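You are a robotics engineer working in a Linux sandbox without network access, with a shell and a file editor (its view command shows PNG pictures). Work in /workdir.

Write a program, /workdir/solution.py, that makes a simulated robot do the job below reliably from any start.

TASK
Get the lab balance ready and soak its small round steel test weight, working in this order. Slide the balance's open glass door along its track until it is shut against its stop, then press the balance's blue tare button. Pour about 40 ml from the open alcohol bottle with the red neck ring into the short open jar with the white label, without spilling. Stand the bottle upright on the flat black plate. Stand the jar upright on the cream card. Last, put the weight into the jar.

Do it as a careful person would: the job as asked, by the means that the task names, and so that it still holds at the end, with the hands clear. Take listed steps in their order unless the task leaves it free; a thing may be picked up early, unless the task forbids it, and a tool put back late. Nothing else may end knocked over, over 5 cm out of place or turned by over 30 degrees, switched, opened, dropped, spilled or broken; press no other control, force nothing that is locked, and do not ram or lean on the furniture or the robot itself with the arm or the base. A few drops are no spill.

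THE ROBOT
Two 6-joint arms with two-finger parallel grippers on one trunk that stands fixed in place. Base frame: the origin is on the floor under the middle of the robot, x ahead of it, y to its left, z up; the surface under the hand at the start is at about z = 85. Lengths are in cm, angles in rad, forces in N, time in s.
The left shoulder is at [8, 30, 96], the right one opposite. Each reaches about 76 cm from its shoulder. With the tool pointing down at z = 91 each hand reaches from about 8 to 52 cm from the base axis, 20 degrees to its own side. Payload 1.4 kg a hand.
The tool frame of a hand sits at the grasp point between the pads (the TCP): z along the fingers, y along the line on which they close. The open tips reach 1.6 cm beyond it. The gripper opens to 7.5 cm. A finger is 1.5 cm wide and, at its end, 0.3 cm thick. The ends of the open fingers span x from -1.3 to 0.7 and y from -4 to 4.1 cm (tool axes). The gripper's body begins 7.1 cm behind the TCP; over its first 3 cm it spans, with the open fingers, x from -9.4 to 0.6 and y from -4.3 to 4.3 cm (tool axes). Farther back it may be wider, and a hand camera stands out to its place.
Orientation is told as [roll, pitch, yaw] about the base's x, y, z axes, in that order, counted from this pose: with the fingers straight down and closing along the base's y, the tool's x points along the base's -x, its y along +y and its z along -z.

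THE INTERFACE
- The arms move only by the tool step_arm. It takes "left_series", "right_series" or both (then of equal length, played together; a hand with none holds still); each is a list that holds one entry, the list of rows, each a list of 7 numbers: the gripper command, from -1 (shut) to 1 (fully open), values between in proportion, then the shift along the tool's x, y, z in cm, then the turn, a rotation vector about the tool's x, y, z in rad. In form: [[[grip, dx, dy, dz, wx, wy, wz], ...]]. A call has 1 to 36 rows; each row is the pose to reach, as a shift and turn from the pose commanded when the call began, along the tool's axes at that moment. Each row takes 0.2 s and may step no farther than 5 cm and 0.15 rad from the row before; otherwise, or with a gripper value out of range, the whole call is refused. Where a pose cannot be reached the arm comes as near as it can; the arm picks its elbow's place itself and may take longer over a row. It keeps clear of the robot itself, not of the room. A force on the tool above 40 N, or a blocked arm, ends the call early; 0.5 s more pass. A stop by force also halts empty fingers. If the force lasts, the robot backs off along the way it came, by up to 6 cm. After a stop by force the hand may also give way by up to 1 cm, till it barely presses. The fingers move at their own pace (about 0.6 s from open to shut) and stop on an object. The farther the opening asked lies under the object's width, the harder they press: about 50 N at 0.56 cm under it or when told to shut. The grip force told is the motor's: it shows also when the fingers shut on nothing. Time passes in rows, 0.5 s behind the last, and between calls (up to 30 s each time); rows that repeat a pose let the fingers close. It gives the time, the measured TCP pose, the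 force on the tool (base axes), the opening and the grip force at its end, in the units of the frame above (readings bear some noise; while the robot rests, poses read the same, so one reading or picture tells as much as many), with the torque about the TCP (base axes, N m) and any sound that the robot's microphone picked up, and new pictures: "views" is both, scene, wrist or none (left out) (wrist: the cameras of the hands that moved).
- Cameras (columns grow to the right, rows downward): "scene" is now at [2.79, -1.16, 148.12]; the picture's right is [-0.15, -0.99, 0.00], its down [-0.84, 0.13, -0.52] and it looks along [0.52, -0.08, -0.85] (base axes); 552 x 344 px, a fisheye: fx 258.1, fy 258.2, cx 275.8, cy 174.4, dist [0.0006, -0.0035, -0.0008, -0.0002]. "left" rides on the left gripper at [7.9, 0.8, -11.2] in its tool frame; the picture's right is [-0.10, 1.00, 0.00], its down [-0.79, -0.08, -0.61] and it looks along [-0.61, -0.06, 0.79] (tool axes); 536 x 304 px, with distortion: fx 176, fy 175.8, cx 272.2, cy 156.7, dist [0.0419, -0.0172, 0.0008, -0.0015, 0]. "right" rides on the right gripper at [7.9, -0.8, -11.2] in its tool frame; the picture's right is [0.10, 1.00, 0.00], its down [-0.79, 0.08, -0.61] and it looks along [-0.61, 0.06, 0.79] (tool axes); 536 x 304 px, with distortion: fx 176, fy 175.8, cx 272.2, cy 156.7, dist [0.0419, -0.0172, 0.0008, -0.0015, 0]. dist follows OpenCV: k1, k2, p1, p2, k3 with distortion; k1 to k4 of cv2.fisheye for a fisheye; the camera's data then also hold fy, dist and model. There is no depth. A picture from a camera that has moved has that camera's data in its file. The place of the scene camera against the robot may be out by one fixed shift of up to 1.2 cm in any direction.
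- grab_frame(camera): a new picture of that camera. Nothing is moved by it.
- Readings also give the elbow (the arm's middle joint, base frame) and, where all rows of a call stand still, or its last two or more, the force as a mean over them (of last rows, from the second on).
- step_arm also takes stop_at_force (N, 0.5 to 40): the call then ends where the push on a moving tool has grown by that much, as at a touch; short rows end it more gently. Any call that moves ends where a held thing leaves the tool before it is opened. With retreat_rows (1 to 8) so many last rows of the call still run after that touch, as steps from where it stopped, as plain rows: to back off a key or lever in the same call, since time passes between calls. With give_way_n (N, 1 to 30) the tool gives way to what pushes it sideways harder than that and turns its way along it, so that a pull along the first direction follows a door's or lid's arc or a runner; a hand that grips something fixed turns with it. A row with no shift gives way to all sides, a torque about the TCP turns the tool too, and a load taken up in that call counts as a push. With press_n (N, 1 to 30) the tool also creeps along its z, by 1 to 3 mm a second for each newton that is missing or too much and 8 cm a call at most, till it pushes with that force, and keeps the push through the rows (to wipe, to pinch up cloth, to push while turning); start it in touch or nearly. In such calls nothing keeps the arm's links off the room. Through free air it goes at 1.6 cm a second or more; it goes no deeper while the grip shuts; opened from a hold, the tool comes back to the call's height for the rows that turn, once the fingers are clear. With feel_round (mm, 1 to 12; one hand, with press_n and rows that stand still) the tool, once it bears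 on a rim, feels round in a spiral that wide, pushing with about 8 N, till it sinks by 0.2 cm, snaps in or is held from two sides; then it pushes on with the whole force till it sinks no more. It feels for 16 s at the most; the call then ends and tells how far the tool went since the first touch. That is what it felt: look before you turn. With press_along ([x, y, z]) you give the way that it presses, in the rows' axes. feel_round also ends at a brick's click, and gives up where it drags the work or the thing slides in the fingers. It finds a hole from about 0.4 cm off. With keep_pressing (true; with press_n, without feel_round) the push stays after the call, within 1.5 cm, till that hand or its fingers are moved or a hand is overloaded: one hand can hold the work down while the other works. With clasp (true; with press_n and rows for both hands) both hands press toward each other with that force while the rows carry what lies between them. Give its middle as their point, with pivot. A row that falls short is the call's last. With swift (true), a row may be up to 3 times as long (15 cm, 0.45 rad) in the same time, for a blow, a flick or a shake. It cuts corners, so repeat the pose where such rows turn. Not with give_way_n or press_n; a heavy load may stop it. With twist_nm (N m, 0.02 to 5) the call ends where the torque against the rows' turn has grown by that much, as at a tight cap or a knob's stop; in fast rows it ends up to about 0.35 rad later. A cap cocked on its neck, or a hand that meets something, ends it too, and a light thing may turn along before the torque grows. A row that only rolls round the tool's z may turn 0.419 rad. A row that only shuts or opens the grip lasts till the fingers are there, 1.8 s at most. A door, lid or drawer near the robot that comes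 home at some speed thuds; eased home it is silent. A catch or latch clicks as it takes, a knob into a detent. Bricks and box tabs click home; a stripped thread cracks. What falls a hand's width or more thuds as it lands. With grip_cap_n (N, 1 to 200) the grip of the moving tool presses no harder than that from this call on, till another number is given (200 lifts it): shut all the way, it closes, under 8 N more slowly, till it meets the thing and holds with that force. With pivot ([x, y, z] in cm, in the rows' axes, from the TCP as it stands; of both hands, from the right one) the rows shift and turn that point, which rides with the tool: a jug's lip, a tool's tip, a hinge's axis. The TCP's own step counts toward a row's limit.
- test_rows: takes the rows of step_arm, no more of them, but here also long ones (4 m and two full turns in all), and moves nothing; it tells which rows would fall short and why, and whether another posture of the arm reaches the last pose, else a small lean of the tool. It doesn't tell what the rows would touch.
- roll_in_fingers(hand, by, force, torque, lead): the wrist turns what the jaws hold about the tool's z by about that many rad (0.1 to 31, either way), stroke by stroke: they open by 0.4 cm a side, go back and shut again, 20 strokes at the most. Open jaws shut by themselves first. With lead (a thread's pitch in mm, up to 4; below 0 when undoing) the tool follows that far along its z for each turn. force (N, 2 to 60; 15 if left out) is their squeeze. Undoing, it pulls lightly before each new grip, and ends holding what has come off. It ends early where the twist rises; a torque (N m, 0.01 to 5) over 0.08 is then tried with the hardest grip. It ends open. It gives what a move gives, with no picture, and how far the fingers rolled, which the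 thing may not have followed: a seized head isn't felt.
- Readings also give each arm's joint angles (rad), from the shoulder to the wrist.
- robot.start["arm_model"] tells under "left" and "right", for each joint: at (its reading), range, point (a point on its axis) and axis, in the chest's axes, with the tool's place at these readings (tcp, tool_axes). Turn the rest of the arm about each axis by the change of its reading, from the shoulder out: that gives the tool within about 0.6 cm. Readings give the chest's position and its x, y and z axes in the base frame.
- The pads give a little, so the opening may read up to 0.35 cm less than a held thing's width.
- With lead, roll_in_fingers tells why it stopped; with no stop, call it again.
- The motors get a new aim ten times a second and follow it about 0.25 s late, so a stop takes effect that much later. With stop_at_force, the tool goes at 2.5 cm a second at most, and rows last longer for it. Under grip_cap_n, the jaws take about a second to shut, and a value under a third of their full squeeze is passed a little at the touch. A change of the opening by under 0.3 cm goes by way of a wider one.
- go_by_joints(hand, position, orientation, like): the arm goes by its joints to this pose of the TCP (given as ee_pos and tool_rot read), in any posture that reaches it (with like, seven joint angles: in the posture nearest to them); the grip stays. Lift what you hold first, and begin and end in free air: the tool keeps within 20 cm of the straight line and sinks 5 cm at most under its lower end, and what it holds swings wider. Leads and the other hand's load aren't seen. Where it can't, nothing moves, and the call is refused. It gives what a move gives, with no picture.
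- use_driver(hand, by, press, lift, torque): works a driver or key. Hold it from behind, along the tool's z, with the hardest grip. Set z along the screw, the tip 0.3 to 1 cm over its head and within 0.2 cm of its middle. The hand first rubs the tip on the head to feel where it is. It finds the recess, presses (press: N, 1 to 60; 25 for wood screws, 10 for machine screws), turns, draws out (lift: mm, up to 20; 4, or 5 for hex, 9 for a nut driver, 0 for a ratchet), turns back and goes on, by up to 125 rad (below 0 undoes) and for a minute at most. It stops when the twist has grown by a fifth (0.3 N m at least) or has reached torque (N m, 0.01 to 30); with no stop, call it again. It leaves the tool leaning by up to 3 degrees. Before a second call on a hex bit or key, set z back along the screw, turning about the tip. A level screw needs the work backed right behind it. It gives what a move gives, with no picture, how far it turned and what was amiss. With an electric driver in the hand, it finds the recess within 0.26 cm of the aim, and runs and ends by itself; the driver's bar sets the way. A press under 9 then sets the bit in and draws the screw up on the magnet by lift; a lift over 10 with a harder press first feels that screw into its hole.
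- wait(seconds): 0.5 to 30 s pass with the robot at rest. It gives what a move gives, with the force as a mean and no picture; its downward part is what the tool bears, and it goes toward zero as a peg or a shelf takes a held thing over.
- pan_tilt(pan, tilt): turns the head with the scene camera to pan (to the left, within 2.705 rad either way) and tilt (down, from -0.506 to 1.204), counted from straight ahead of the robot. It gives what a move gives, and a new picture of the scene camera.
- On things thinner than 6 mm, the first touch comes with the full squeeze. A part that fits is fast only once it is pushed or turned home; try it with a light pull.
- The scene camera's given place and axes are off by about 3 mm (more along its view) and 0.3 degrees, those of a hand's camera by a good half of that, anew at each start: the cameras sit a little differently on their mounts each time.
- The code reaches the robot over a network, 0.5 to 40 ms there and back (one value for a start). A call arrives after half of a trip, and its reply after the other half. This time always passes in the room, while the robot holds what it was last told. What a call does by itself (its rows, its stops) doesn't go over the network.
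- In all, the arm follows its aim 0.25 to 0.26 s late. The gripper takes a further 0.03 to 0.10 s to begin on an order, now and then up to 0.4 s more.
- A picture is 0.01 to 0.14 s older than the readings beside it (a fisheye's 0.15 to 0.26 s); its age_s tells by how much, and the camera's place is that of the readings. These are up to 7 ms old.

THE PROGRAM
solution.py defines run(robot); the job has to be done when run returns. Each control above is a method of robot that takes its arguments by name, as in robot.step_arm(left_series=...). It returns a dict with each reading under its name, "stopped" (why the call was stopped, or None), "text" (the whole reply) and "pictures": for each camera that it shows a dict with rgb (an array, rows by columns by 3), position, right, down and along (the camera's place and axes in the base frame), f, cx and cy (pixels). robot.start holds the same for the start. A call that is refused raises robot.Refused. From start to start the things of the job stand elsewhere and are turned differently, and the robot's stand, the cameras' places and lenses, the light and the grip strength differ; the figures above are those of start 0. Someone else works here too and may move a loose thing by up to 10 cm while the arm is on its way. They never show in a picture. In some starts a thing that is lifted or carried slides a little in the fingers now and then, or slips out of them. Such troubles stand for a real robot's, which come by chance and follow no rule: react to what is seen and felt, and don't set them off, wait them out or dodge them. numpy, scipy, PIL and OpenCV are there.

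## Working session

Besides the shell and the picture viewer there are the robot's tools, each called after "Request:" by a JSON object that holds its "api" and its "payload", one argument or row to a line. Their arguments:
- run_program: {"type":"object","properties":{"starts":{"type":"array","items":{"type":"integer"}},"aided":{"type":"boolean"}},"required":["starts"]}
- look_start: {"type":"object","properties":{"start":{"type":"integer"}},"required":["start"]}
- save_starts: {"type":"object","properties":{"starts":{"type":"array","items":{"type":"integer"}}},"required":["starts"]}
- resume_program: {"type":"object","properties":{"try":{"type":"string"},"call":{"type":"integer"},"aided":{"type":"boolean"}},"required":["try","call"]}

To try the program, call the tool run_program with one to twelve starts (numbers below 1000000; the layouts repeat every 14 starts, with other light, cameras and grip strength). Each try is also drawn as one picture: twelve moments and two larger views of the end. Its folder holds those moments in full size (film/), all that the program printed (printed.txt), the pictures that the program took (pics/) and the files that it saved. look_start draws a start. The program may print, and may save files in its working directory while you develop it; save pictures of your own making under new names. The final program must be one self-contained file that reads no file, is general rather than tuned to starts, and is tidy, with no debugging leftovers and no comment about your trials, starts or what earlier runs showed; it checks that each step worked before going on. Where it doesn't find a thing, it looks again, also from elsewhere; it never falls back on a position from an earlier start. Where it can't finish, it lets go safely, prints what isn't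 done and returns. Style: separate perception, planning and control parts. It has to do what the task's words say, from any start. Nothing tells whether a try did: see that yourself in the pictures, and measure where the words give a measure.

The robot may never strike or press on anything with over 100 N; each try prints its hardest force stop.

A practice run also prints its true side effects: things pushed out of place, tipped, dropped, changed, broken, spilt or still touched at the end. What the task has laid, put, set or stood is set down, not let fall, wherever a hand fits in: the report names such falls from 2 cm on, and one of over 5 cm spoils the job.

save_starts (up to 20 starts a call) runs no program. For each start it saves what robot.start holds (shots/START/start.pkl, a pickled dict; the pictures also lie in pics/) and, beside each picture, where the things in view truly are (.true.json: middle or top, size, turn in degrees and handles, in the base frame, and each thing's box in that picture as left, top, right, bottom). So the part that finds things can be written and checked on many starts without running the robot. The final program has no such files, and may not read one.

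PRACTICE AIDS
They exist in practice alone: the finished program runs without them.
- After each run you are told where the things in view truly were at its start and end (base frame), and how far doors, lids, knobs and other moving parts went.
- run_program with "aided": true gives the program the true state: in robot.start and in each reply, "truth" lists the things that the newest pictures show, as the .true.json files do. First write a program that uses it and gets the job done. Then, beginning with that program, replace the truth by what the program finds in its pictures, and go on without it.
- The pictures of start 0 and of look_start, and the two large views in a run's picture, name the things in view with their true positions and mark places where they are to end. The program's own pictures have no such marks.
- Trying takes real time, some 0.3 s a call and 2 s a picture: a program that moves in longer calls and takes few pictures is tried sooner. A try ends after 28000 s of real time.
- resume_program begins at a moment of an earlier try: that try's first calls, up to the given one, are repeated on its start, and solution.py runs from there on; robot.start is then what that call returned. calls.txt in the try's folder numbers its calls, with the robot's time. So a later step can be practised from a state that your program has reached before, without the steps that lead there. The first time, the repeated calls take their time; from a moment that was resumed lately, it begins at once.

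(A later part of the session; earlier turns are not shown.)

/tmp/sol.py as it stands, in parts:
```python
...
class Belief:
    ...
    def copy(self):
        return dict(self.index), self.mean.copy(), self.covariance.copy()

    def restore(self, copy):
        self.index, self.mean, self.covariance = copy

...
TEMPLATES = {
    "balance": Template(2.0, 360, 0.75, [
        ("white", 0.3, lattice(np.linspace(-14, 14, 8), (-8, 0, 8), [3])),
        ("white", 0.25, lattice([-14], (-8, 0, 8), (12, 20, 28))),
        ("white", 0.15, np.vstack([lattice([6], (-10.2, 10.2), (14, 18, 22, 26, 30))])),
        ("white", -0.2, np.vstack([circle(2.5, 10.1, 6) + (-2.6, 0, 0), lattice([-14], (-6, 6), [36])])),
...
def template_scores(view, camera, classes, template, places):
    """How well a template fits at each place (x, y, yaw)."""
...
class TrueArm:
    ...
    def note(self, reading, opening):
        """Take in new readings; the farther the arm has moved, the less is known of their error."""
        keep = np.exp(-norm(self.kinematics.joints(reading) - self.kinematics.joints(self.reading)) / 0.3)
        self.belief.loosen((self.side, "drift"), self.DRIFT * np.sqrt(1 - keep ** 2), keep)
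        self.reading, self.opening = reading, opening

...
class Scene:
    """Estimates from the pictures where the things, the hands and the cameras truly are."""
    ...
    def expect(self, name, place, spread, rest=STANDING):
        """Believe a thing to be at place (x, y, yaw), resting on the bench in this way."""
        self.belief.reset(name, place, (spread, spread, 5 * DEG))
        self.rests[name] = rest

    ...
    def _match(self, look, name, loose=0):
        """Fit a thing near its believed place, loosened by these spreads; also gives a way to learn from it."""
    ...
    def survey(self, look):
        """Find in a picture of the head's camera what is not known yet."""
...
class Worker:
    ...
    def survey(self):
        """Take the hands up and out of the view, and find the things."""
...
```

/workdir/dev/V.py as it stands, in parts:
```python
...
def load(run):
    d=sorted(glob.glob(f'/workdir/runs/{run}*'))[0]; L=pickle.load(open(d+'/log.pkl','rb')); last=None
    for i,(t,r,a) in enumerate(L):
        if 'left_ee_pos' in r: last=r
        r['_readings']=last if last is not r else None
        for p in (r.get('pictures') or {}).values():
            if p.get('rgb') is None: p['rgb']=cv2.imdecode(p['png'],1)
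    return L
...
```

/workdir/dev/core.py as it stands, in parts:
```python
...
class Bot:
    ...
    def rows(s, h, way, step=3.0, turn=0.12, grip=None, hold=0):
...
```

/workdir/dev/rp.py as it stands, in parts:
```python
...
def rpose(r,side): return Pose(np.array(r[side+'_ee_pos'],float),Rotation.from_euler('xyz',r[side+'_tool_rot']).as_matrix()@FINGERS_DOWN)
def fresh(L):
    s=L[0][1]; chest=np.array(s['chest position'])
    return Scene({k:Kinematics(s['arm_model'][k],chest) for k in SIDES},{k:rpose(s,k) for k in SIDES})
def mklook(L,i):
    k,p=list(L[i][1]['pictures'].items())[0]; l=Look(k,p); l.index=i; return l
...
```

View /tmp/v.png

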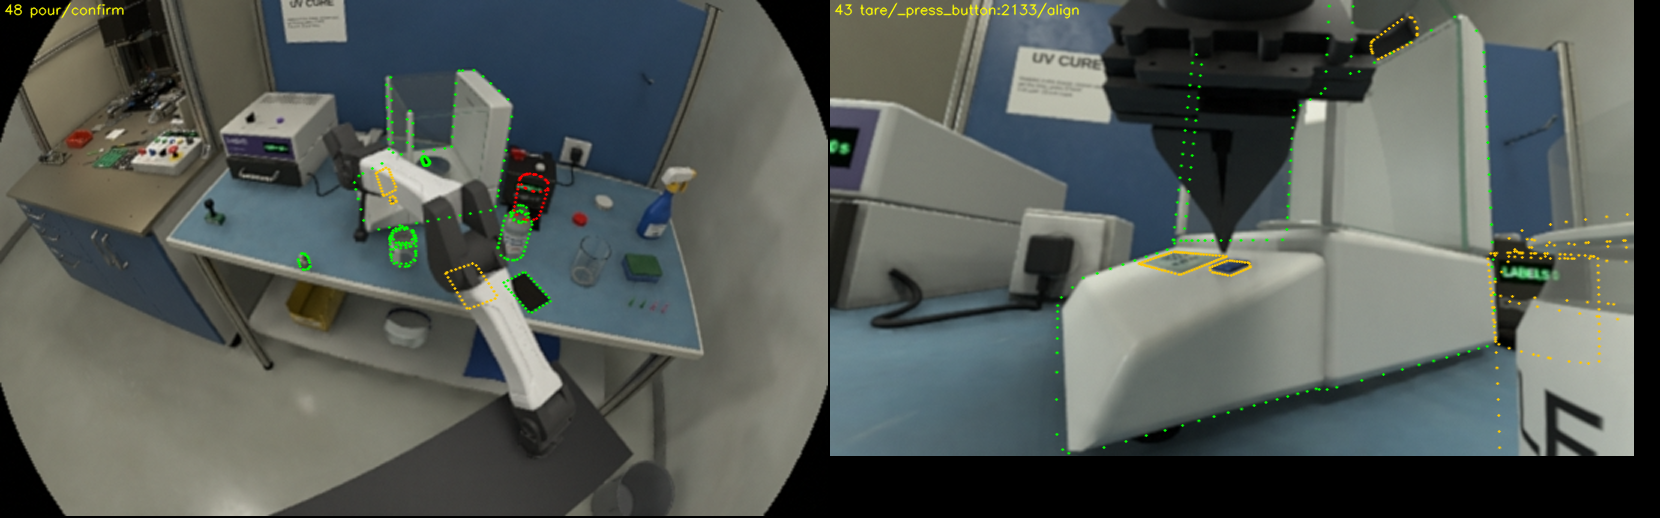

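```bash
cd /workdir; cat src/1e_colours.py src/1f_scene.py
```

```text
def ramp(x, low, high):
    return np.clip((x - low) / (high - low), 0, 1)


def bench_grid(middle, radius, step):
    offsets = np.arange(-radius, radius + step / 2, step)
    grid = np.stack(np.meshgrid(offsets, offsets, [0.0], indexing="ij"), -1).reshape(-1, 3)
    return level(middle) + UP * BENCH + grid[norm(grid) <= radius]


def colour_classes(view, camera):
    """How much each pixel looks like each material, judged against the bench's blue mat."""
    logs = np.log(np.float32(view.rgb) + 6)
    pixels = view.pixels(within(camera, bench_grid(np.array([52.0, 0, 0]), 45, 1.0)))
    seen = sample(logs, pixels[view.shows(pixels)] if view.shows(pixels).sum() > 50 else pixels)
    seen = seen[seen.mean(1) >= np.percentile(seen.mean(1), 30)]
    blueness = seen[:, 2] - seen[:, 0]
    mat = np.median(seen[blueness >= np.percentile(blueness, 65)], 0)
    for _ in range(3):
        mat = np.average(seen, 0, np.exp(-(norm(seen - mat) / 0.15) ** 2) + 1e-9)
    red, green, blue = np.moveaxis(np.float32(logs - mat), 2, 0)
    light, warmth, tint = (red + green + blue) / 3, red - blue, green - (red + blue) / 2
    plain = ramp(abs(tint + 0.02), 0.14, 0.08)
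    grey = ramp(warmth, 0.08, 0.22) * plain
    return {"mat": ramp(abs(warmth), 0.2, 0.08) * plain * ramp(light, -0.6, -0.35) * ramp(light, 0.35, 0.2),
            "cream": ramp(warmth, 0.38, 0.47) * ramp(light, 0.1, 0.35) * plain,
            "dark": ramp(light, -0.6, -0.95),
            "grey": grey,
            "white": grey * ramp(light, -0.25, 0.05) * ramp(warmth, 0.55, 0.45),
            "steel": grey * ramp(light, 0.35, 0.15),
            "red": cv2.dilate(ramp(tint, -0.08, -0.2) * ramp(warmth, 0.3, 0.5), np.ones((2, 2), np.uint8)),
            "glint": ramp(norm(logs - cv2.medianBlur(logs, 5)), 0.04, 0.25)}


def round_about(radius, heights):
    """Points before and beside a round thing whose x axis faces the camera."""
    front = circle(radius, 0, 12)
    return np.vstack([front[front[:, 0] > 0.1], lattice([0], (-radius, radius), heights)])


def flat_template(name, material, least):
    x, y = np.array(FLATS[name][:2]) / 2
    inside = lattice(np.linspace(0.8 - x, x - 0.8, 5), np.linspace(0.8 - y, y - 0.8, 4), [0])
    outside = np.vstack([lattice(np.linspace(-x, x, 5), (-y - 1, y + 1), [0]),
                         lattice((-x - 1, x + 1), np.linspace(-y, y, 4), [0])])
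    return Template(1.5, 180, least, [(material, 0.7, inside), (material, -0.6, outside), ("clear", 0.3, outside)])


# A search pattern: its step in cm, the turns to try in degrees (0: it faces the camera), the least
# score of a find, and (material, weight, points) for what the picture should show.
Template = namedtuple("Template", "step span least marks")
TEMPLATES = {
    "balance": Template(2.0, 360, 0.75, [
        ("white", 0.3, lattice(np.linspace(-14, 14, 8), (-8, 0, 8), [3])),
        ("white", 0.25, lattice([-14], (-8, 0, 8), (12, 20, 28))),
        ("white", 0.15, np.vstack([lattice([6], (-10.2, 10.2), (14, 18, 22, 26, 30))])),
        ("white", -0.2, np.vstack([circle(2.5, 10.1, 6) + (-2.6, 0, 0), lattice([-14], (-6, 6), [36])])),
        ("mat", 0.3, np.vstack([lattice(np.linspace(-14, 16, 7), [13], [0]), lattice([19.5], (-6, 0, 6, 11), [0])]))]),
    "card": flat_template("card", "cream", 0.65),
    "plate": flat_template("plate", "dark", 0.8),
    "bottle": Template(0.8, 0, 0.75, [
        ("red", 0.6, circle(1.85, 11, 12)), ("red", -0.3, lattice([0], [0], (7, 11))),
        ("grey", 0.35, lattice([0], (-2, 0, 2), (0.5, 2.5, 4.5, 6.5))), ("clear", 0.2, round_about(4.2, (0, 2, 4)))]),
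    "jar": Template(0.8, 0, 0.85, [
        ("white", 0.35, circle(2.45, 7.35, 12)), ("grey", 0.4, lattice([0.8], (-2, 0, 2), (0, 1.5, 3))),
        ("clear", 0.4, round_about(3.9, (0, 2, 4, 6))), ("red", -0.3, circle(1.85, 11, 12))]),
    "beaker": Template(0.8, 0, 0.6, [
        ("glint", 0.5, circle(3.7, 9.5, 16)), ("glint", 0.4, circle(3.2, 0.2, 12)),
        ("mat", 0.2, lattice([0], (-2, 0, 2), (5, 9.5))), ("clear", 0.2, round_about(4.8, (0, 3, 6)))]),
    "weight": Template(0.5, 0, 0.8, [
        ("steel", 0.6, lattice([0], (-0.6, 0, 0.6), (0.3, 1.2, 2.1))),
        ("clear", 0.5, np.vstack([round_about(2.5, (0, 2, 4)), [(-2, 0, 4.5)]])),
        ("steel", -0.4, np.vstack([round_about(2.5, (0, 2, 4)), [(-2, 0, 4.5)]]))]),
}


def template_scores(view, camera, classes, template, places):
    """How well a template fits at each place (x, y, yaw)."""
    feet = np.c_[places[:, :2], np.full(len(places), BENCH)]
    yaws = places[:, 2] if template.span else np.arctan2(*(camera.p - feet).T[1::-1])
    frames = np.float32(camera.R.T @ rot(yaws[:, None] * UP))
    origins, scores = np.float32(within(camera, feet)), 0
    for material, weight, points in template.marks:
        pixels = view.pixels(origins[:, None] + np.float32(points) @ np.swapaxes(frames, 1, 2))
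        scores = scores + weight * (sample(classes[material], pixels) * view.shows(pixels)).mean(1)
    return scores


def likely_places(view, camera, classes, template, feet, count=6):
    """The few places (x, y, yaw) near these feet where a template fits best, with their scores."""
    feet = feet[view.shows(view.pixels(within(camera, feet)), 0)]
    if not len(feet):
        return []
    places = np.vstack([np.c_[feet[:, :2], np.full(len(feet), yaw * DEG)] for yaw in range(0, template.span or 1, 12)])
    scores = np.concatenate([template_scores(view, camera, classes, template, part)
                             for part in np.array_split(places, len(places) // 20000 + 1)])
    nearby = lattice(*[np.linspace(-1, 1, 7)] * 2, np.linspace(-1, 1, 7) if template.span else [0])
    found = []
    for _ in range(count):
        best = places[scores.argmax()]
        close = best + nearby * (template.step, template.step, 9 * DEG)
        fine = template_scores(view, camera, classes, template, close)
        found.append((close[fine.argmax()], fine.max()))
        scores[norm(places[:, :2] - best[:2]) < 3 * template.step + 1] = -1
    return found


def silhouette(view, camera, body, pose):
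    """Which pixels of a picture a body covers."""
    mask = np.zeros(view.rgb.shape[:2], np.uint8)
    for part in body.parts:
        seen = within(camera, carried(pose, part.corners))
        if (seen[:, 2] > 1).any():
            pixels = view.pixels(seen[seen[:, 2] > 1]).clip(-999, 999)
            cv2.fillConvexPoly(mask, cv2.convexHull(np.int32((16 * pixels).round())), 1, shift=4)
    return mask


def lying_place(view, camera, classes, place):
    """The place (x, y, yaw) near this one at which the lying weight would cover most steel and least mat."""
    evidence = np.float32(classes["grey"] - 0.6 * classes["clear"] - 0.4 * classes["mat"])
    foot, options = np.r_[place[:2], BENCH], [(0, place)]
    feet = bench_grid(foot, 1.5, 0.2)
    shifts = view.pixels(within(camera, feet + UP)) - view.pixels(within(camera, foot + UP))
    for yaw in np.arange(0, 360, 10) * DEG:
        pixels = np.argwhere(silhouette(view, camera, BODIES["weight"], joined(Pose(foot, rot(UP * yaw)), LYING)))
        if len(pixels):
            scores = sample(evidence, pixels[:, ::-1] + shifts[:, None]).sum(1)
            options.append((scores.max(), np.r_[feet[scores.argmax(), :2], yaw]))
    return max(options, key=lambda option: option[0])[1]


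def main_direction(edges, camera):
    """The level direction, within a quarter turn, that most straight edges have."""
    ends = edges.segments()
    rays = edges.view.sights(ends) @ camera.R.T
    planes = unit(np.cross(rays[:, 0], rays[:, 1]))
    headings, tried = np.arctan2(planes[:, 1], planes[:, 0]), np.arange(0, 90, 0.25) * DEG
    weights = norm(ends[:, 0] - ends[:, 1]) * (abs(planes[:, 2]) > 0.15)
    return tried[(np.exp(-(wrap(4 * (headings - tried[:, None])) / (6 * DEG)) ** 2) @ weights).argmax()]


def mat_corners(view, camera, classes):
    """Points round the large stretches of mat that a picture shows."""
    cells = np.moveaxis(np.indices(Clutter.CELLS[:2] + (1,)), 0, -1)[:, :, 0] + Clutter.LOW
    pixels = view.pixels(within(camera, cells))
    mat = ndimage.binary_opening((sample(classes["mat"], pixels) > 0.5) & view.shows(pixels), iterations=2)
    labels = ndimage.label(mat)[0]
    sizes = np.bincount(labels[mat], minlength=1)
    points = cells[sizes[labels] >= 0.25 * sizes.max()]
    return np.vstack([points - 5 * UP, points + 5 * UP])


def mat_bearing(view):
    """The direction from the robot to the middle of the mat."""
    corners = mat_corners(view, view.pose, colour_classes(view, view.pose))
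    return np.percentile(np.arctan2(corners[:, 1], corners[:, 0]), (2, 98)).mean()


class Clutter:
    """The room taken by whatever else stands on the mat: all that one picture cannot show to be free."""

    LOW, CELLS = np.array([10.0, -100.0, BENCH]), (100, 200, 36)

    def __init__(self, view, camera, classes, bench):
        cells = np.moveaxis(np.indices(self.CELLS), 0, -1) + self.LOW
        pixels = view.pixels(within(camera, cells))
        taken = (sample(classes["mat"], pixels) < 0.2) & view.shows(pixels)
        taken[..., 0] &= (sample(classes["clear"], pixels[:, :, 0]) < 0.2) & bench.holds(cells[:, :, 0], -2)
        self.distances = ndimage.distance_transform_edt(~np.minimum.accumulate(taken, 2))

    def distance(self, points):
        return ndimage.map_coordinates(self.distances, np.moveaxis(points - self.LOW, -1, 0), order=1, cval=50.0)


def spreads(turn, shift):
    return np.r_[np.full(3, turn * DEG), np.full(3, shift)]


def adjusted(belief, frame, name):
    """A frame moved by a small unknown turn and shift along its own axes."""
    change, (p, R) = belief[name], frame.pose
    return Frame(joined(frame.pose, Pose(change[3:], rot(change[:3]))),
                 frame.effects + [(name, np.vstack([turns(p, R.T), slides(R.T)]))])


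class TrueArm:
    """Where an arm truly is: its readings, with what the belief holds of their errors."""

    OFFSETS = np.array([0.4, 0.35, 0.15, 2.3, 1.9, 2.4]) * DEG
    SAG = np.array([0, 0.95, 1.4, 1.5, 8.5, 0]) * 1e-2 * DEG
    HAND_MIDDLE = np.array([-3.0, 0.0, -12.0])
    DRIFT = spreads(0.12, 0.12)

    def __init__(self, belief, side, kinematics, reading):
        self.belief, self.side, self.kinematics = belief, side, kinematics
        self.reading, self.opening = reading, OPEN
        belief.reset((side, "base"), 0, spreads(0.55, 1.0))
        belief.reset((side, "offsets"), 0, self.OFFSETS)
        belief.reset((side, "drift"), 0, self.DRIFT)
        belief.reset((side, "mount"), 0, spreads(0.17, 0.17))
        # The readings are calibrated to give the tool's place, though not its turn, in the first posture.
        tool = self.tool()
        gains = belief.motions(tool.effects, tool.pose.p)[3:]
        belief.learn(gains, np.eye(3) / 0.5 ** 2, (reading.p - tool.pose.p) / 0.5 ** 2, 0)

    def note(self, reading, opening):
        """Take in new readings; the farther the arm has moved, the less is known of their error."""
        keep = np.exp(-norm(self.kinematics.joints(reading) - self.kinematics.joints(self.reading)) / 0.3)
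        self.belief.loosen((self.side, "drift"), self.DRIFT * np.sqrt(1 - keep ** 2), keep)
        self.reading, self.opening = reading, opening

    def tool(self, reading=None):
        """The frame of the tool when the readings give this pose."""
        reading, kinematics = reading or self.reading, self.kinematics
        joints = kinematics.joints(reading)
        plain, points, axes = kinematics.forward(joints)
        sag = self.SAG * (np.cross(axes, carried(plain, self.HAND_MIDDLE) - points) @ -UP)
        bent, points, axes = kinematics.forward(joints + sag + self.belief[self.side, "offsets"])
        base = adjusted(self.belief, Frame(Pose(kinematics.base, np.eye(3)), []), (self.side, "base"))
        pose = joined(base.pose, shifted(joined(bent, relative(plain, reading)), -kinematics.base))
        frame = Frame(pose, base.effects + [((self.side, "offsets"), turns(points, axes))])
        return adjusted(self.belief, frame, (self.side, "drift"))

    def reading_for(self, pose):
        """What the readings give when the tool truly has this pose."""
        reading = pose
        for _ in range(3):
            reading = joined(reading, relative(self.tool(reading).pose, pose))
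        return reading

    def camera(self, view):
        tool = self.tool()
        frame = Frame(joined(tool.pose, relative(self.reading, view.pose)), tool.effects)
        return adjusted(self.belief, frame, (self.side, "mount"))

    def bodies(self):
        pose = self.tool().pose
        return [(hand_body(self.opening), pose), (forearm_body(self.kinematics.posture(pose)[1]), STANDING)]


Held = namedtuple("Held", "side name pose")


class Look:
    """One picture, from the camera named source; seen tells of each thing whether it was in its place."""

    def __init__(self, source, picture):
        self.source, self.view = source, View(picture)
        self.edges, self.seen = Edges(self.view), {}


class Scene:
    """Estimates from the pictures where the things, the hands and the cameras truly are."""

    def __init__(self, kinematics, readings):
        self.belief = Belief()
        self.belief.reset("head", 0, spreads(0.35, 0.6))
        self.arms = {side: TrueArm(self.belief, side, kinematics[side], readings[side]) for side in SIDES}
        self.rests, self.handled = {}, set()
        self.held = self.bench = self.clutter = None

    def resting(self):
        """The names of the known things that are in no hand."""
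        return [name for name in self.rests if not (self.held and name == self.held.name)]

    def camera(self, look):
        if look.source in SIDES:
            return self.arms[look.source].camera(look.view)
        return adjusted(self.belief, Frame(look.view.pose, []), "head")

    def thing(self, name):
        if self.held and name == self.held.name:
            tool = adjusted(self.belief, self.arms[self.held.side].tool(), "held")
            return Frame(joined(tool.pose, self.held.pose), tool.effects)
        owner = "balance" if name in ("button", "knob") else name
        x, y, yaw = self.belief[owner]
        pose = Pose(np.array([x, y, BENCH]), rot(UP * yaw))
        effects = [(owner, np.vstack([slides(np.eye(3)[:2]), turns(pose.p, UP[None])]))]
        if name == "knob":
            pose = shifted(pose, -self.belief["gap"] * pose.R[:, 0])
            effects.append(("gap", slides(-pose.R.T[:1])))
        return Frame(joined(pose, self.rests[owner]), effects)

    def expect(self, name, place, spread, rest=STANDING):
        """Believe a thing to be at place (x, y, yaw), resting on the bench in this way."""
        self.belief.reset(name, place, (spread, spread, 5 * DEG))
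        self.rests[name] = rest

    def expect_gap(self, gap, spread):
        """Believe the door to stand open by so much."""
        self.belief.reset("gap", gap, [spread])

    def take(self, side, name):
        """The thing is now between the pads, which have centred it."""
        tool, thing = self.arms[side].tool().pose, relative(self.arms[side].tool().pose, self.thing(name).pose)
        square = swing(thing.R[:, 2], unit(thing.R[:, 2] * (1, 0, 1)))
        self.held = Held(side, name, Pose(square @ thing.p * (1, 0, 1), square @ thing.R))
        self.belief.reset("held", 0, (0.4 * DEG, 0.6 * DEG, 0.4 * DEG, 0.1, 0.05, 0.1))
        self.handled.add(name)

    def release(self, spread, height=0.0):
        """The held thing now rests this high over the bench, about below where it was held."""
        name, pose = self.held.name, self.thing(self.held.name).pose
        self.held = None
        if name == "weight" and lies(pose):
            self.expect(name, (*(pose.p + WEIGHT_MIDDLE * pose.R[:, 2])[:2], bearing(pose.R[:, 2])), spread, LYING)
        else:
            self.expect(name, (*pose.p[:2], 0), spread, shifted(STANDING, height * UP))

    def forget(self, name):
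        """The thing is no longer in a hand or on the bench."""
        self.held = None if self.held and self.held.name == name else self.held
        self.rests.pop(name, None)

    def _solids(self, but):
        """The arms and the things that can hide another."""
        names = {"balance", "bottle", "jar", "weight"} & set(self.rests) - {but}
        return ([(BODIES[name], self.thing(name).pose) for name in names]
                + [body for arm in self.arms.values() for body in arm.bodies()])

    def _orient(self, look):
        """Learn the camera's turn from upright lines and from those along the bench and the balance."""
        camera, ends = self.camera(look), look.edges.segments()
        far = camera.pose.p + 150 * look.view.sights(ends.mean(1)) @ camera.pose.R.T
        others = [(BODIES[name], self.thing(name).pose) for name in FLATS if name in self.rests]
        for body, pose in self._solids("balance") + others:
            free = ~body.covers(within(pose, camera.pose.p), within(pose, far), 0.5)
            ends, far = ends[free], far[free]
        if len(ends) >= 8:
            gains = np.vstack([self.belief.gains(camera.effects)[:3], self.belief.gains([("room", [[1.0]])]),
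                               self.belief.gains([("balance", UP[:, None])])])
            doubt = np.eye(5) * (0.15 * DEG) ** 2
            directions = [self.belief["room"][0], self.belief["balance"][2]]
            evidence = fit_directions(ends, directions, self.belief.about(gains) + doubt, look.view, camera.pose)
            self.belief.learn(gains, *evidence, doubt)

    def _match(self, look, name, loose=0):
        """Fit a thing near its believed place, loosened by these spreads; also gives a way to learn from it."""
        camera = self.camera(look)
        if name == "fingers":
            arm = self.arms[look.source]
            thing, body = arm.tool(), fingertips_body(arm.opening)
        else:
            thing, body = self.thing(name), BODIES[name]
        solids = self._solids("balance" if name in ("button", "knob") else name)

        def hidden(points):
            if name == "fingers":
                return within(thing.pose, points)[:, 2] < -1.3
            return np.any([solid.covers(within(pose, camera.pose.p), within(pose, points), 0.15)
                           for solid, pose in solids], 0)

        fit = OutlineFit(look.edges, camera.pose, body, thing.pose, hidden)
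        gains = self.belief.motions(thing.effects, fit.middle) - self.belief.motions(camera.effects, fit.middle)
        doubt = np.diag(spreads(0.1 + body.error / body.size / DEG, body.error + 0.3 / fit.scale) ** 2)
        match = fit.match(self.belief.about(gains) + doubt + np.diag(np.zeros(6) + np.square(loose)))
        if name in SHAPES:
            # The edges of glass and of bright steel tell little of a thing's size, and so of its range.
            doubt[3:, 3:] += 0.025 ** 2 * np.outer(fit.middle - camera.pose.p, fit.middle - camera.pose.p)
        return match, lambda: self.belief.learn(gains, match.information, match.pull, doubt)

    def _fits(self, name, match):
        return match.quality > LEAST_QUALITY["lying weight" if name == "weight" and lies(match.pose) else name]

    def _sight(self, look, name):
        """Whether a thing is in its place (None if too little of it would show), learning from it if so."""
        match, learn = self._match(look, name)
        if self._fits(name, match) and match.shown > 0.25:
            learn()
            return True
        return False if match.shown > 0.55 else None

    def _sight_held(self, look):
        """Like _sight, for the held thing, which may have slid in the fingers."""
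        name, tool = self.held.name, self.arms[self.held.side].tool().pose
        before, body = self.thing(name).pose, BODIES[name]
        firm, learn = self._match(look, name)
        downward = np.r_[spreads(4, 0.1)[:5], 0.4 + 0.25 * body.size]
        for slide, margin in ((downward, 0.07), (spreads(7, 0.7), 0.15)):
            loose = self._match(look, name, slide)[0] if firm.quality < 0.92 - margin else firm
            if loose.quality > max(firm.quality + margin, LEAST_QUALITY[name]) and (
                    norm(carried(loose.pose, body.middle) - carried(before, body.middle)) > 0.25
                    or norm(loose.pose.R[:, 2] - before.R[:, 2]) > 0.25 / body.size):
                self.held = self.held._replace(pose=relative(tool, loose.pose))
                self.belief.reset("held", 0, spreads(2, 0.2))
                firm, learn = self._match(look, name)
        if firm.quality > LEAST_QUALITY[name]:
            learn()
        return firm.quality > LEAST_QUALITY[name]

    def observe(self, look):
        """Learn from all that a picture shows of the things that are known."""
        holds = self.held and self.held.side == look.source
        if look.source in SIDES and not holds and self.arms[look.source].opening > 2.5:
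            self._sight(look, "fingers")
        if holds:
            look.seen[self.held.name] = self._sight_held(look)
        self._orient(look)
        eye, balance = self.camera(look).pose.p, self.thing("balance").pose
        names = sorted(self.resting(), key=lambda name: norm(self.thing(name).pose.p - eye) + 99 * (name == "beaker"))
        if unit(within(balance, eye) - Balance.BUTTON) @ Balance.PANEL_NORMAL > 0.35:
            names.append("button")
        if within(balance, eye)[1] > Balance.KNOB_SHUT[1]:
            names.append("knob")
        for name in names:
            if name in self.rests:
                self.belief.loosen(name, (0.02, 0.02, 0.03 * DEG))
            look.seen[name] = self._sight(look, name)

    def calibrate(self, look):
        """Observe with a hand's camera whose error is little known, but only if the things then fit."""
        belief = self.belief.copy()
        self.observe(look)
        seen = [answer for name, answer in look.seen.items() if answer is not None and name != "beaker"]
        good = sum(seen) >= max(2, 0.7 * len(seen))
        if not good:
            self.belief.restore(belief)
        return good

    def _materials(self, look, but):
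        """The picture's colour classes, with the known things and all beside the bench counted as clear."""
        camera, view = self.camera(look).pose, look.view
        classes = colour_classes(view, camera)
        flats = [(BODIES[name], self.thing(name).pose) for name in FLATS if name in self.rests and name != but]
        known = np.max([silhouette(view, camera, body, pose) for body, pose in self._solids(but) + flats], 0)
        known = cv2.dilate(known, np.ones((3, 3), np.uint8))
        rays = view.sights(np.moveaxis(np.indices(view.size), 0, -1)).swapaxes(0, 1) @ camera.R.T
        spots = camera.p + rays * ((BENCH - camera.p[2]) / np.minimum(rays[..., 2:], -0.01))
        beside = np.zeros_like(known) if self.bench is None else ~self.bench.holds(spots)
        explained = np.float32(known | beside)
        for material in ("white", "grey", "steel", "glint"):
            classes[material] *= 1 - 0.5 * explained
        return dict(classes, clear=np.maximum(classes["mat"], 0.8 * explained))

    def _possible(self, look, name, feet):
        """Those of these places on the bench where the picture could show the thing."""
        feet = feet[self.bench.holds(feet, 2.5)]
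        for other in set(self.rests) & {"balance", "bottle", "jar", "beaker"} - {name} if name in SHAPES else ():
            local = within(self.thing(other).pose, feet + 4 * UP)
            feet = feet[~np.any([part.holds(local, SHAPES[name].radius - 0.8) for part in BODIES[other].parts], 0)]
        if name == "weight":
            # Much else looks like a small grey blob, so keep to the hands' reach and to what was free mat.
            feet = feet[np.min([norm(feet - arm.kinematics.base) for arm in self.arms.values()], 0) < 67]
            if look.source == "scene" and name in self.rests and self.clutter:
                feet = feet[self.clutter.distance(feet + UP) > 0.5]
        return feet

    def find(self, look, name, around=None, radius=14.0, elsewhere=False):
        """Search a picture for a thing: all over the bench, round a point, or there but not at it."""
        camera, template, by_hand = self.camera(look).pose, TEMPLATES[name], look.source in SIDES
        feet = self._possible(look, name, bench_grid(np.array([35.0, 0, 0]), 80, template.step) if around is None
                              else bench_grid(around, radius, template.step))
        classes, belief, rests, options = self._materials(look, name), self.belief.copy(), dict(self.rests), []
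        for spot, score in likely_places(look.view, camera, classes, template, feet):
            if score < template.least - 0.2 * by_hand or (elsewhere and norm(spot[:2] - around[:2]) < 2.5):
                continue
            postures = [(spot + (0, 0, yaw * DEG), STANDING) for yaw in (range(-12, 13, 3) if template.span else [0])]
            if name == "weight" and score > template.least and (by_hand or name in self.handled):
                postures.append((lying_place(look.view, camera, classes, spot), LYING))
            for place, rest in postures:
                self.expect(name, place, 0.4 * template.step + 0.3, rest)
                match = self._match(look, name)[0]
                if self._fits(name, match) and match.shown > 0.4:
                    options.append((score + match.quality, place, rest))
        if not options:
            self.belief.restore(belief)
            self.rests = rests
            return False
        _, place, rest = max(options, key=lambda option: option[0])
        self.expect(name, place, 0.4 * template.step + 0.3, rest)
        learn = self._match(look, name)[1]
        self.belief.loosen(name, (4, 4, 10 * DEG))
        learn()
        look.seen[name] = True
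        return True

    def find_moved(self, look):
        """Search an observed picture for the loose things that were not in their places."""
        for name in self.resting():
            if name != "balance" and look.seen[name] is False:
                self.find(look, name, self.thing(name).pose.p)
        if "beaker" not in self.rests:
            self.find(look, "beaker")

    def survey(self, look):
        """Find in a picture of the head's camera what is not known yet."""
        camera = self.camera(look).pose
        corners = mat_corners(look.view, camera, colour_classes(look.view, camera))
        self.bench = Convex(corners if self.bench is None else np.vstack([corners, self.bench.corners]))
        for name in TEMPLATES:
            if name not in self.rests:
                self.find(look, name)
        if "room" not in self.belief and "balance" in self.rests:
            self.belief.reset("room", main_direction(look.edges, camera), [1.5 * DEG])
            self.expect_gap(0.7 * Balance.TRACK, 3.0)
        if "balance" in self.rests:
            self.observe(look)
            camera = self.camera(look).pose
            self.clutter = Clutter(look.view, camera, self._materials(look, None), self.bench)
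```

```bash
cd /workdir; head -9 runs/020_start13/log.txt | cut -c1-250; cat dev/m1.py; ls shots
```

```text
  6   find balance scene True None [ 71.05 -45.98  85.  ] 0.0 [0.89 1.  ]
  6   find card scene True None [ 40.62 -39.87  85.  ] 0.0 [0.94 1.  ]
  6   find plate scene True None [ 32.81 -49.55  85.  ] 0.0 [0.76 1.  ]
  6   find bottle scene True None [ 44.04 -53.88  85.  ] 0.0 [0.56 1.  ]
  6   find jar scene True None [ 54.7  -31.31  85.  ] 0.0 [0.61 1.  ]
  6   find beaker scene True None [ 53.02 -66.93  85.  ] 0.0 [0.49 0.88]
  6   find weight scene True None [ 63.68 -10.55  85.  ] 0.0 [0.64 1.  ]
  6 survey/head_pictures S car+92 pla+75 jar+59 wei+70 bot+60 bal+90 bea+48 but+92 kno+94 | car[ 0.5 -0.4] pla[ 0.5 -0.4] bot[ 0.5 -0.3] jar[ 1.  -0.6] wei[ 0.2 -0.3]
  6   DOOR right 4.5 0.0 78.0
# margins of the survey's finds: best and runner-up (score+quality) per thing
from rp import *
S=sys.modules[Scene.__module__]
def margins(run):
    L=load(run); sc=fresh(L); out=[]
    i=[k for k,(t,r,a) in enumerate(L) if k and 'scene' in r['pictures']][1]; look=mklook(L,i)
    for k,a in sc.arms.items(): a.note(rpose(L[i][1],k),7.5)
    lp=S.likely_places; cur={}
    def spy(view,camera,classes,template,feet,count=6):
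        r=lp(view,camera,classes,template,feet,count); cur['c']=r; return r
    S.likely_places=spy; f=S.Scene.find
    def find(self,look,name,*a,**k):
        b,rs=self.belief.copy(),dict(self.rests); r=f(self,look,name,*a,**k)
        if r and name!='balance':
            b2,rs2=self.belief.copy(),dict(self.rests); best=self.belief[name][:2].copy(); rows=[]
            for place,score in cur['c']:
                self.expect(name,place,0.4*TEMPLATES[name].step+0.3); m=self._match(look,name)[0]
                rows.append((norm(place[:2]-best)<2.5,score,m.quality,place[:2]))
            self.belief.restore(b2); self.rests=rs2
            t=max([x for x in rows if x[0]],key=lambda x:x[1]+x[2]); o=max([x for x in rows if not x[0]],key=lambda x:x[1]+x[2])
            out.append('%s %.2f+%.2f/%.2f+%.2f(%d,%d)'%(name[:3],t[1],t[2],o[1],o[2],*o[3]))
        return r
    S.Scene.find=find; sc.survey(look); S.Scene.find=f; S.likely_places=lp
    print(run[4:],' '.join(out),flush=True)
for run in sys.argv[1:]: margins(run)
0
1
11
12
13
14
15
16
17
18
19
2
3
4
5
6
7
8
9
```

```bash
cd /workdir/dev; export MALLOC_TRIM_THRESHOLD_=1000000000 MALLOC_MMAP_THRESHOLD_=1000000000; ls ../runs | tr '\n' ' '; for r in ../runs/*; do [ -f $r/log.txt ] && echo $(basename $r) $(grep -m2 "find beaker" $r/log.txt | cut -c1-110) $(grep -c "bea+" $r/log.txt) $(grep -c "bea!" $r/log.txt); done; grep -n "LEAST_QUALITY =" -A3 ../src/1b_bodies.py; grep -n beaker ../src/*.py | cut -c1-200
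```

```text
002_start1 003_start0 004_start0 005_start0 006_start0 007_start12 008_start0 009_start1 009_start11 009_start12 009_start13 009_start2 009_start3 009_start4 009_start5 009_start6 009_start7 009_start8 009_start9 010_start0 011_start1 011_start12 011_start13 011_start2 011_start4 011_start8 012_start0 012_start1 013_start11 013_start3 013_start5 013_start6 013_start7 013_start9 014_start11 014_start3 014_start9 015_start11 016_start3 017_start3 018_start9 019_start11 019_start3 020_start1 020_start11 020_start12 020_start13 020_start14 020_start4 010_start0 6 find beaker scene True None [ 55.94 -25.32 85. ] 0.0 [0.64 1. ] 44 0
011_start1 6 find beaker scene True None [ 60.79 -30.59 85. ] 0.0 [0.69 1. ] 39 0
011_start12 6 find beaker scene True None [ 65.15 -34.3 85. ] 0.0 [0.7 1. ] 3 0
011_start13 84 find beaker scene True None [ 29.05 -63.83 85. ] 0.0 [0.63 1. ] 18 0
011_start2 6 find beaker scene True None [ 61.1 -35.08 85. ] 0.0 [0.72 1. ] 25 0
011_start4 6 find beaker scene True None [ 60.72 -19.71 85. ] 0.0 [0.72 1. ] 5 0
011_start8 6 find beaker scene True None [ 61.23 -24.14 85. ] 0.0 [0.72 1. ] 50 0
012_start0 0 0
012_start1 0 0
013_start11 6 find beaker scene True None [ 60.9 -20.45 85. ] 0.0 [0.72 1. ] 56 1
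013_start3 6 find beaker scene True None [ 56.31 -25.77 85. ] 0.0 [0.79 1. ] 49 0
013_start5 6 find beaker scene True None [ 60.99 -30.53 85. ] 0.0 [0.61 1. ] 30 0
013_start6 6 find beaker scene True None [ 61.42 -30.62 85. ] 0.0 [0.71 1. ] 38 0
013_start7 6 find beaker scene True None [ 59.97 -40. 85. ] 0.0 [0.62 1. ] 39 4
013_start9 6 find beaker scene True None [ 55.11 -25.02 85. ] 0.0 [0.71 1. ] 51 0
014_start11 6 find beaker scene True None [ 60.9 -20.44 85. ] 0.0 [0.68 1. ] 47 0
014_start3 6 find beaker scene True None [ 56.25 -25.69 85. ] 0.0 [0.75 1. ] 45 0
014_start9 6 find beaker scene True None [ 55.15 -25.05 85. ] 0.0 [0.74 1. ] 47 0
015_start11 6 find beaker scene True None [ 60.54 -20.3 85. ] 0.0 [0.56 0.88] 4 0
016_start3 6 find beaker scene True None [ 56.22 -25.73 85. ] 0.0 [0.75 1. ] 5 0
017_start3 6 find beaker scene True None [ 56.21 -25.72 85. ] 0.0 [0.79 1. ] 4 0
018_start9 6 find beaker scene True None [ 55.19 -25.1 85. ] 0.0 [0.69 1. ] 9 0
019_start11 6 find beaker scene True None [ 60.72 -20.37 85. ] 0.0 [0.7 1. ] 10 0
019_start3 6 find beaker scene True None [ 56.31 -25.78 85. ] 0.0 [0.8 1. ] 12 0
020_start1 6 find beaker scene True None [ 60.76 -30.67 85. ] 0.0 [0.65 1. ] 39 0
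020_start11 6 find beaker scene True None [ 61.23 -20.55 85. ] 0.0 [0.68 1. ] 51 0
020_start12 6 find beaker scene True None [ 65.4 -34.49 85. ] 0.0 [0.69 1. ] 43 0
020_start13 6 find beaker scene True None [ 53.02 -66.93 85. ] 0.0 [0.49 0.88] 4 2
020_start14 6 find beaker scene True None [ 55.8 -25.92 85. ] 0.0 [0.63 1. ] 41 0
020_start4 6 find beaker scene True None [ 60.84 -19.76 85. ] 0.0 [0.66 1. ] 45 3
123:LEAST_QUALITY = {"balance": 0.65, "button": 0.62, "knob": 0.5, "card": 0.62, "plate": 0.6, "bottle": 0.43,
124-                 "jar": 0.42, "beaker": 0.42, "weight": 0.56, "lying weight": 0.33, "fingers": 0.7}
../src/0_base.py:45:    "beaker": Round((3.5, 0), (3.5, 9.0), (3.8, 9.5)),
../src/1b_bodies.py:106:    "beaker": Body([turned(*SHAPES["beaker"].profile)], [(3.7, 9.5, 0)], error=0.2),
../src/1b_bodies.py:124:                 "jar": 0.42, "beaker": 0.42, "weight": 0.56, "lying weight": 0.33, "fingers": 0.7}
../src/1e_colours.py:69:    "beaker": Template(0.8, 0, 0.6, [
../src/1f_scene.py:228:        names = sorted(self.resting(), key=lambda name: norm(self.thing(name).pose.p - eye) + 99 * (name == "beaker"))
../src/1f_scene.py:242:        seen = [answer for name, answer in look.seen.items() if answer is not None and name != "beaker"]
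../src/1f_scene.py:266:        for other in set(self.rests) & {"balance", "bottle", "jar", "beaker"} - {name} if name in SHAPES else ():
../src/1f_scene.py:310:        if "beaker" not in self.rests:
../src/1f_scene.py:311:            self.find(look, "beaker")
../src/4_job.py:80:            if set(TEMPLATES) - set(self.scene.rests) <= {"beaker"}:
```

```bash
cd /workdir/dev; export MALLOC_TRIM_THRESHOLD_=1000000000 MALLOC_MMAP_THRESHOLD_=1000000000; cat > b1.py <<'E'
# beaker candidates in the survey picture: per-mark scores
from rp import *
S=sys.modules[Scene.__module__]
def go(run):
    L=load(run); sc=fresh(L)
    i=[k for k,(t,r,a) in enumerate(L) if k and 'scene' in r['pictures']][1]; look=mklook(L,i)
    for k,a in sc.arms.items(): a.note(rpose(L[i][1],k),7.5)
    lp=S.likely_places; cur={}
    def spy(view,camera,classes,template,feet,count=6):
        r=lp(view,camera,classes,template,feet,count); cur['c']=r; cur['a']=(view,camera,classes); return r
    S.likely_places=spy; f=S.Scene.find
    def find(self,look,name,*a,**k):
        r=f(self,look,name,*a,**k)
        if name=='beaker':
            b2,rs2=self.belief.copy(),dict(self.rests); rows=[]
            for place,score in cur['c'][:4]:
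                self.expect(name,place,0.4*TEMPLATES[name].step+0.3); m=self._match(look,name)[0]
                T=TEMPLATES[name]
                parts=[S.template_scores(*cur['a'],T._replace(marks=[(a,1,c)]),place[None])[0] for a,b,c in T.marks]
                rows.append('(%3d,%3d) %.2f q%.2f [%s]'%(*place[:2],score,m.quality,' '.join('%.1f'%x for x in parts)))
            self.belief.restore(b2); self.rests=rs2
            print(run[4:].ljust(8),' | '.join(rows),flush=True)
        return r
    S.Scene.find=find; sc.survey(look); S.Scene.find=f; S.likely_places=lp
for run in sys.argv[1:]: go(run)
E
python b1.py 020_start13 011_start13 020_start1 020_start11 020_start12 020_start14 020_start4 015_start11 013_start5 013_start7 011_start8 011_start2 013_start6 018_start9 019_start3; python V.py 020_start13 2 1.7 - -6; cp /tmp/v.png /tmp/v1.png
```

```text
start13  ( 53,-65) 0.62 q0.49 [0.7 0.5 0.0 0.4] | ( 77,-23) 0.62 q0.30 [0.4 0.0 1.0 1.0] | ( 49,-62) 0.60 q0.42 [0.7 0.3 0.0 0.7] | ( 89,  3) 0.59 q0.34 [0.3 0.2 0.9 1.0]
start13  ( 78,-24) 0.61 q0.35 [0.5 0.0 0.9 1.0] | ( 53,-65) 0.63 q0.56 [0.7 0.4 0.0 0.4] | ( 49,-64) 0.58 q0.46 [0.6 0.3 0.0 0.8] | ( 84,  9) 0.60 q0.39 [0.4 0.1 1.0 0.8]
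start1   ( 61,-30) 0.80 q0.65 [0.5 0.4 0.8 1.0] | ( 79,-13) 0.66 q0.31 [0.6 0.6 0.0 0.5] | ( 74,-12) 0.63 q0.50 [0.8 0.2 0.0 0.9] | ( 85,-16) 0.62 q0.32 [0.5 0.8 0.0 0.2]
start11  ( 60,-20) 0.74 q0.69 [0.4 0.4 0.9 1.0] | ( 67, 42) 0.64 q0.38 [0.5 0.0 0.9 1.0] | ( 75, -4) 0.64 q0.50 [0.7 0.4 0.0 0.7] | ( 72, -4) 0.60 q0.47 [0.7 0.2 0.0 0.8]
start12  ( 65,-34) 0.76 q0.69 [0.5 0.3 0.9 1.0] | ( 83,-18) 0.68 q0.37 [0.8 0.5 0.0 0.4] | ( 71, 30) 0.62 q0.38 [0.4 0.0 1.0 1.0] | ( 60, 59) 0.60 q0.39 [0.2 0.3 1.0 1.0]
start14  ( 55,-25) 0.77 q0.64 [0.5 0.4 0.9 1.0] | ( 65, -8) 0.62 q0.45 [0.7 0.2 0.0 1.0] | ( 69, -7) 0.62 q0.40 [0.8 0.2 0.0 0.7] | ( 63, 37) 0.62 q0.36 [0.5 0.0 0.8 1.0]
start4   ( 61,-19) 0.76 q0.66 [0.5 0.4 0.9 1.0] | ( 68, 42) 0.65 q0.34 [0.5 0.0 0.9 1.0] | ( 48, 71) 0.62 q0.41 [0.4 0.1 1.0 0.8] | ( 78, -3) 0.60 q0.42 [0.7 0.6 0.0 0.2]
start11  ( 75, -4) 0.63 q0.42 [0.7 0.4 0.0 0.7] | ( 67, 42) 0.64 q0.39 [0.5 0.0 1.0 1.0] | ( 60,-20) 0.66 q0.56 [0.4 0.3 0.9 0.9] | ( 78, -1) 0.61 q0.30 [0.6 0.5 0.0 0.4]
start5   ( 60,-30) 0.83 q0.61 [0.6 0.4 0.9 1.0] | ( 76,-12) 0.71 q0.42 [0.7 0.6 0.0 0.8] | ( 72,-11) 0.67 q0.42 [0.8 0.2 0.1 0.9] | ( 66,-10) 0.63 q0.43 [0.6 0.0 0.7 0.9]
start7   ( 60,-39) 0.72 q0.62 [0.4 0.3 1.0 1.0] | ( 66, 25) 0.62 q0.40 [0.5 0.0 0.9 1.0] | ( 72,-23) 0.60 q0.39 [0.7 0.2 0.0 0.8] | ( 53, 55) 0.59 q0.30 [0.2 0.5 0.7 1.0]
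start8   ( 61,-24) 0.79 q0.74 [0.5 0.4 0.9 1.0] | ( 79, -8) 0.66 q0.42 [0.8 0.4 0.0 0.5] | ( 68, 38) 0.66 q0.31 [0.5 0.0 1.0 1.0] | ( 48, 67) 0.63 q0.40 [0.4 0.1 1.0 0.8]
start2   ( 61,-35) 0.81 q0.72 [0.5 0.5 0.9 1.0] | ( 67,-16) 0.63 q0.51 [0.7 0.0 0.4 0.9] | ( 74,-18) 0.62 q0.46 [0.7 0.3 0.0 0.8] | ( 68, 29) 0.60 q0.34 [0.5 0.0 0.8 1.0]
start6   ( 61,-30) 0.75 q0.71 [0.5 0.3 0.9 1.0] | ( 79,-14) 0.64 q0.47 [0.7 0.5 0.0 0.4] | ( 73,-14) 0.66 q0.52 [0.7 0.4 0.0 0.7] | ( 68, 33) 0.62 q0.38 [0.5 0.0 0.9 1.0]
start9   ( 55,-25) 0.70 q0.68 [0.4 0.3 0.9 1.0] | ( 62, 38) 0.66 q0.38 [0.5 0.0 1.0 1.0] | ( 69, -5) 0.61 q0.52 [0.6 0.3 0.0 0.9] | ( 74,-11) 0.62 q0.51 [0.5 0.6 0.0 0.6]
start3   ( 56,-25) 0.83 q0.80 [0.6 0.3 0.9 1.0] | ( 74, -8) 0.66 q0.54 [0.7 0.7 0.0 0.2] | ( 63, 37) 0.65 q0.36 [0.5 0.0 0.9 1.0] | ( 70,-11) 0.63 q0.56 [0.7 0.4 0.0 0.6]
```

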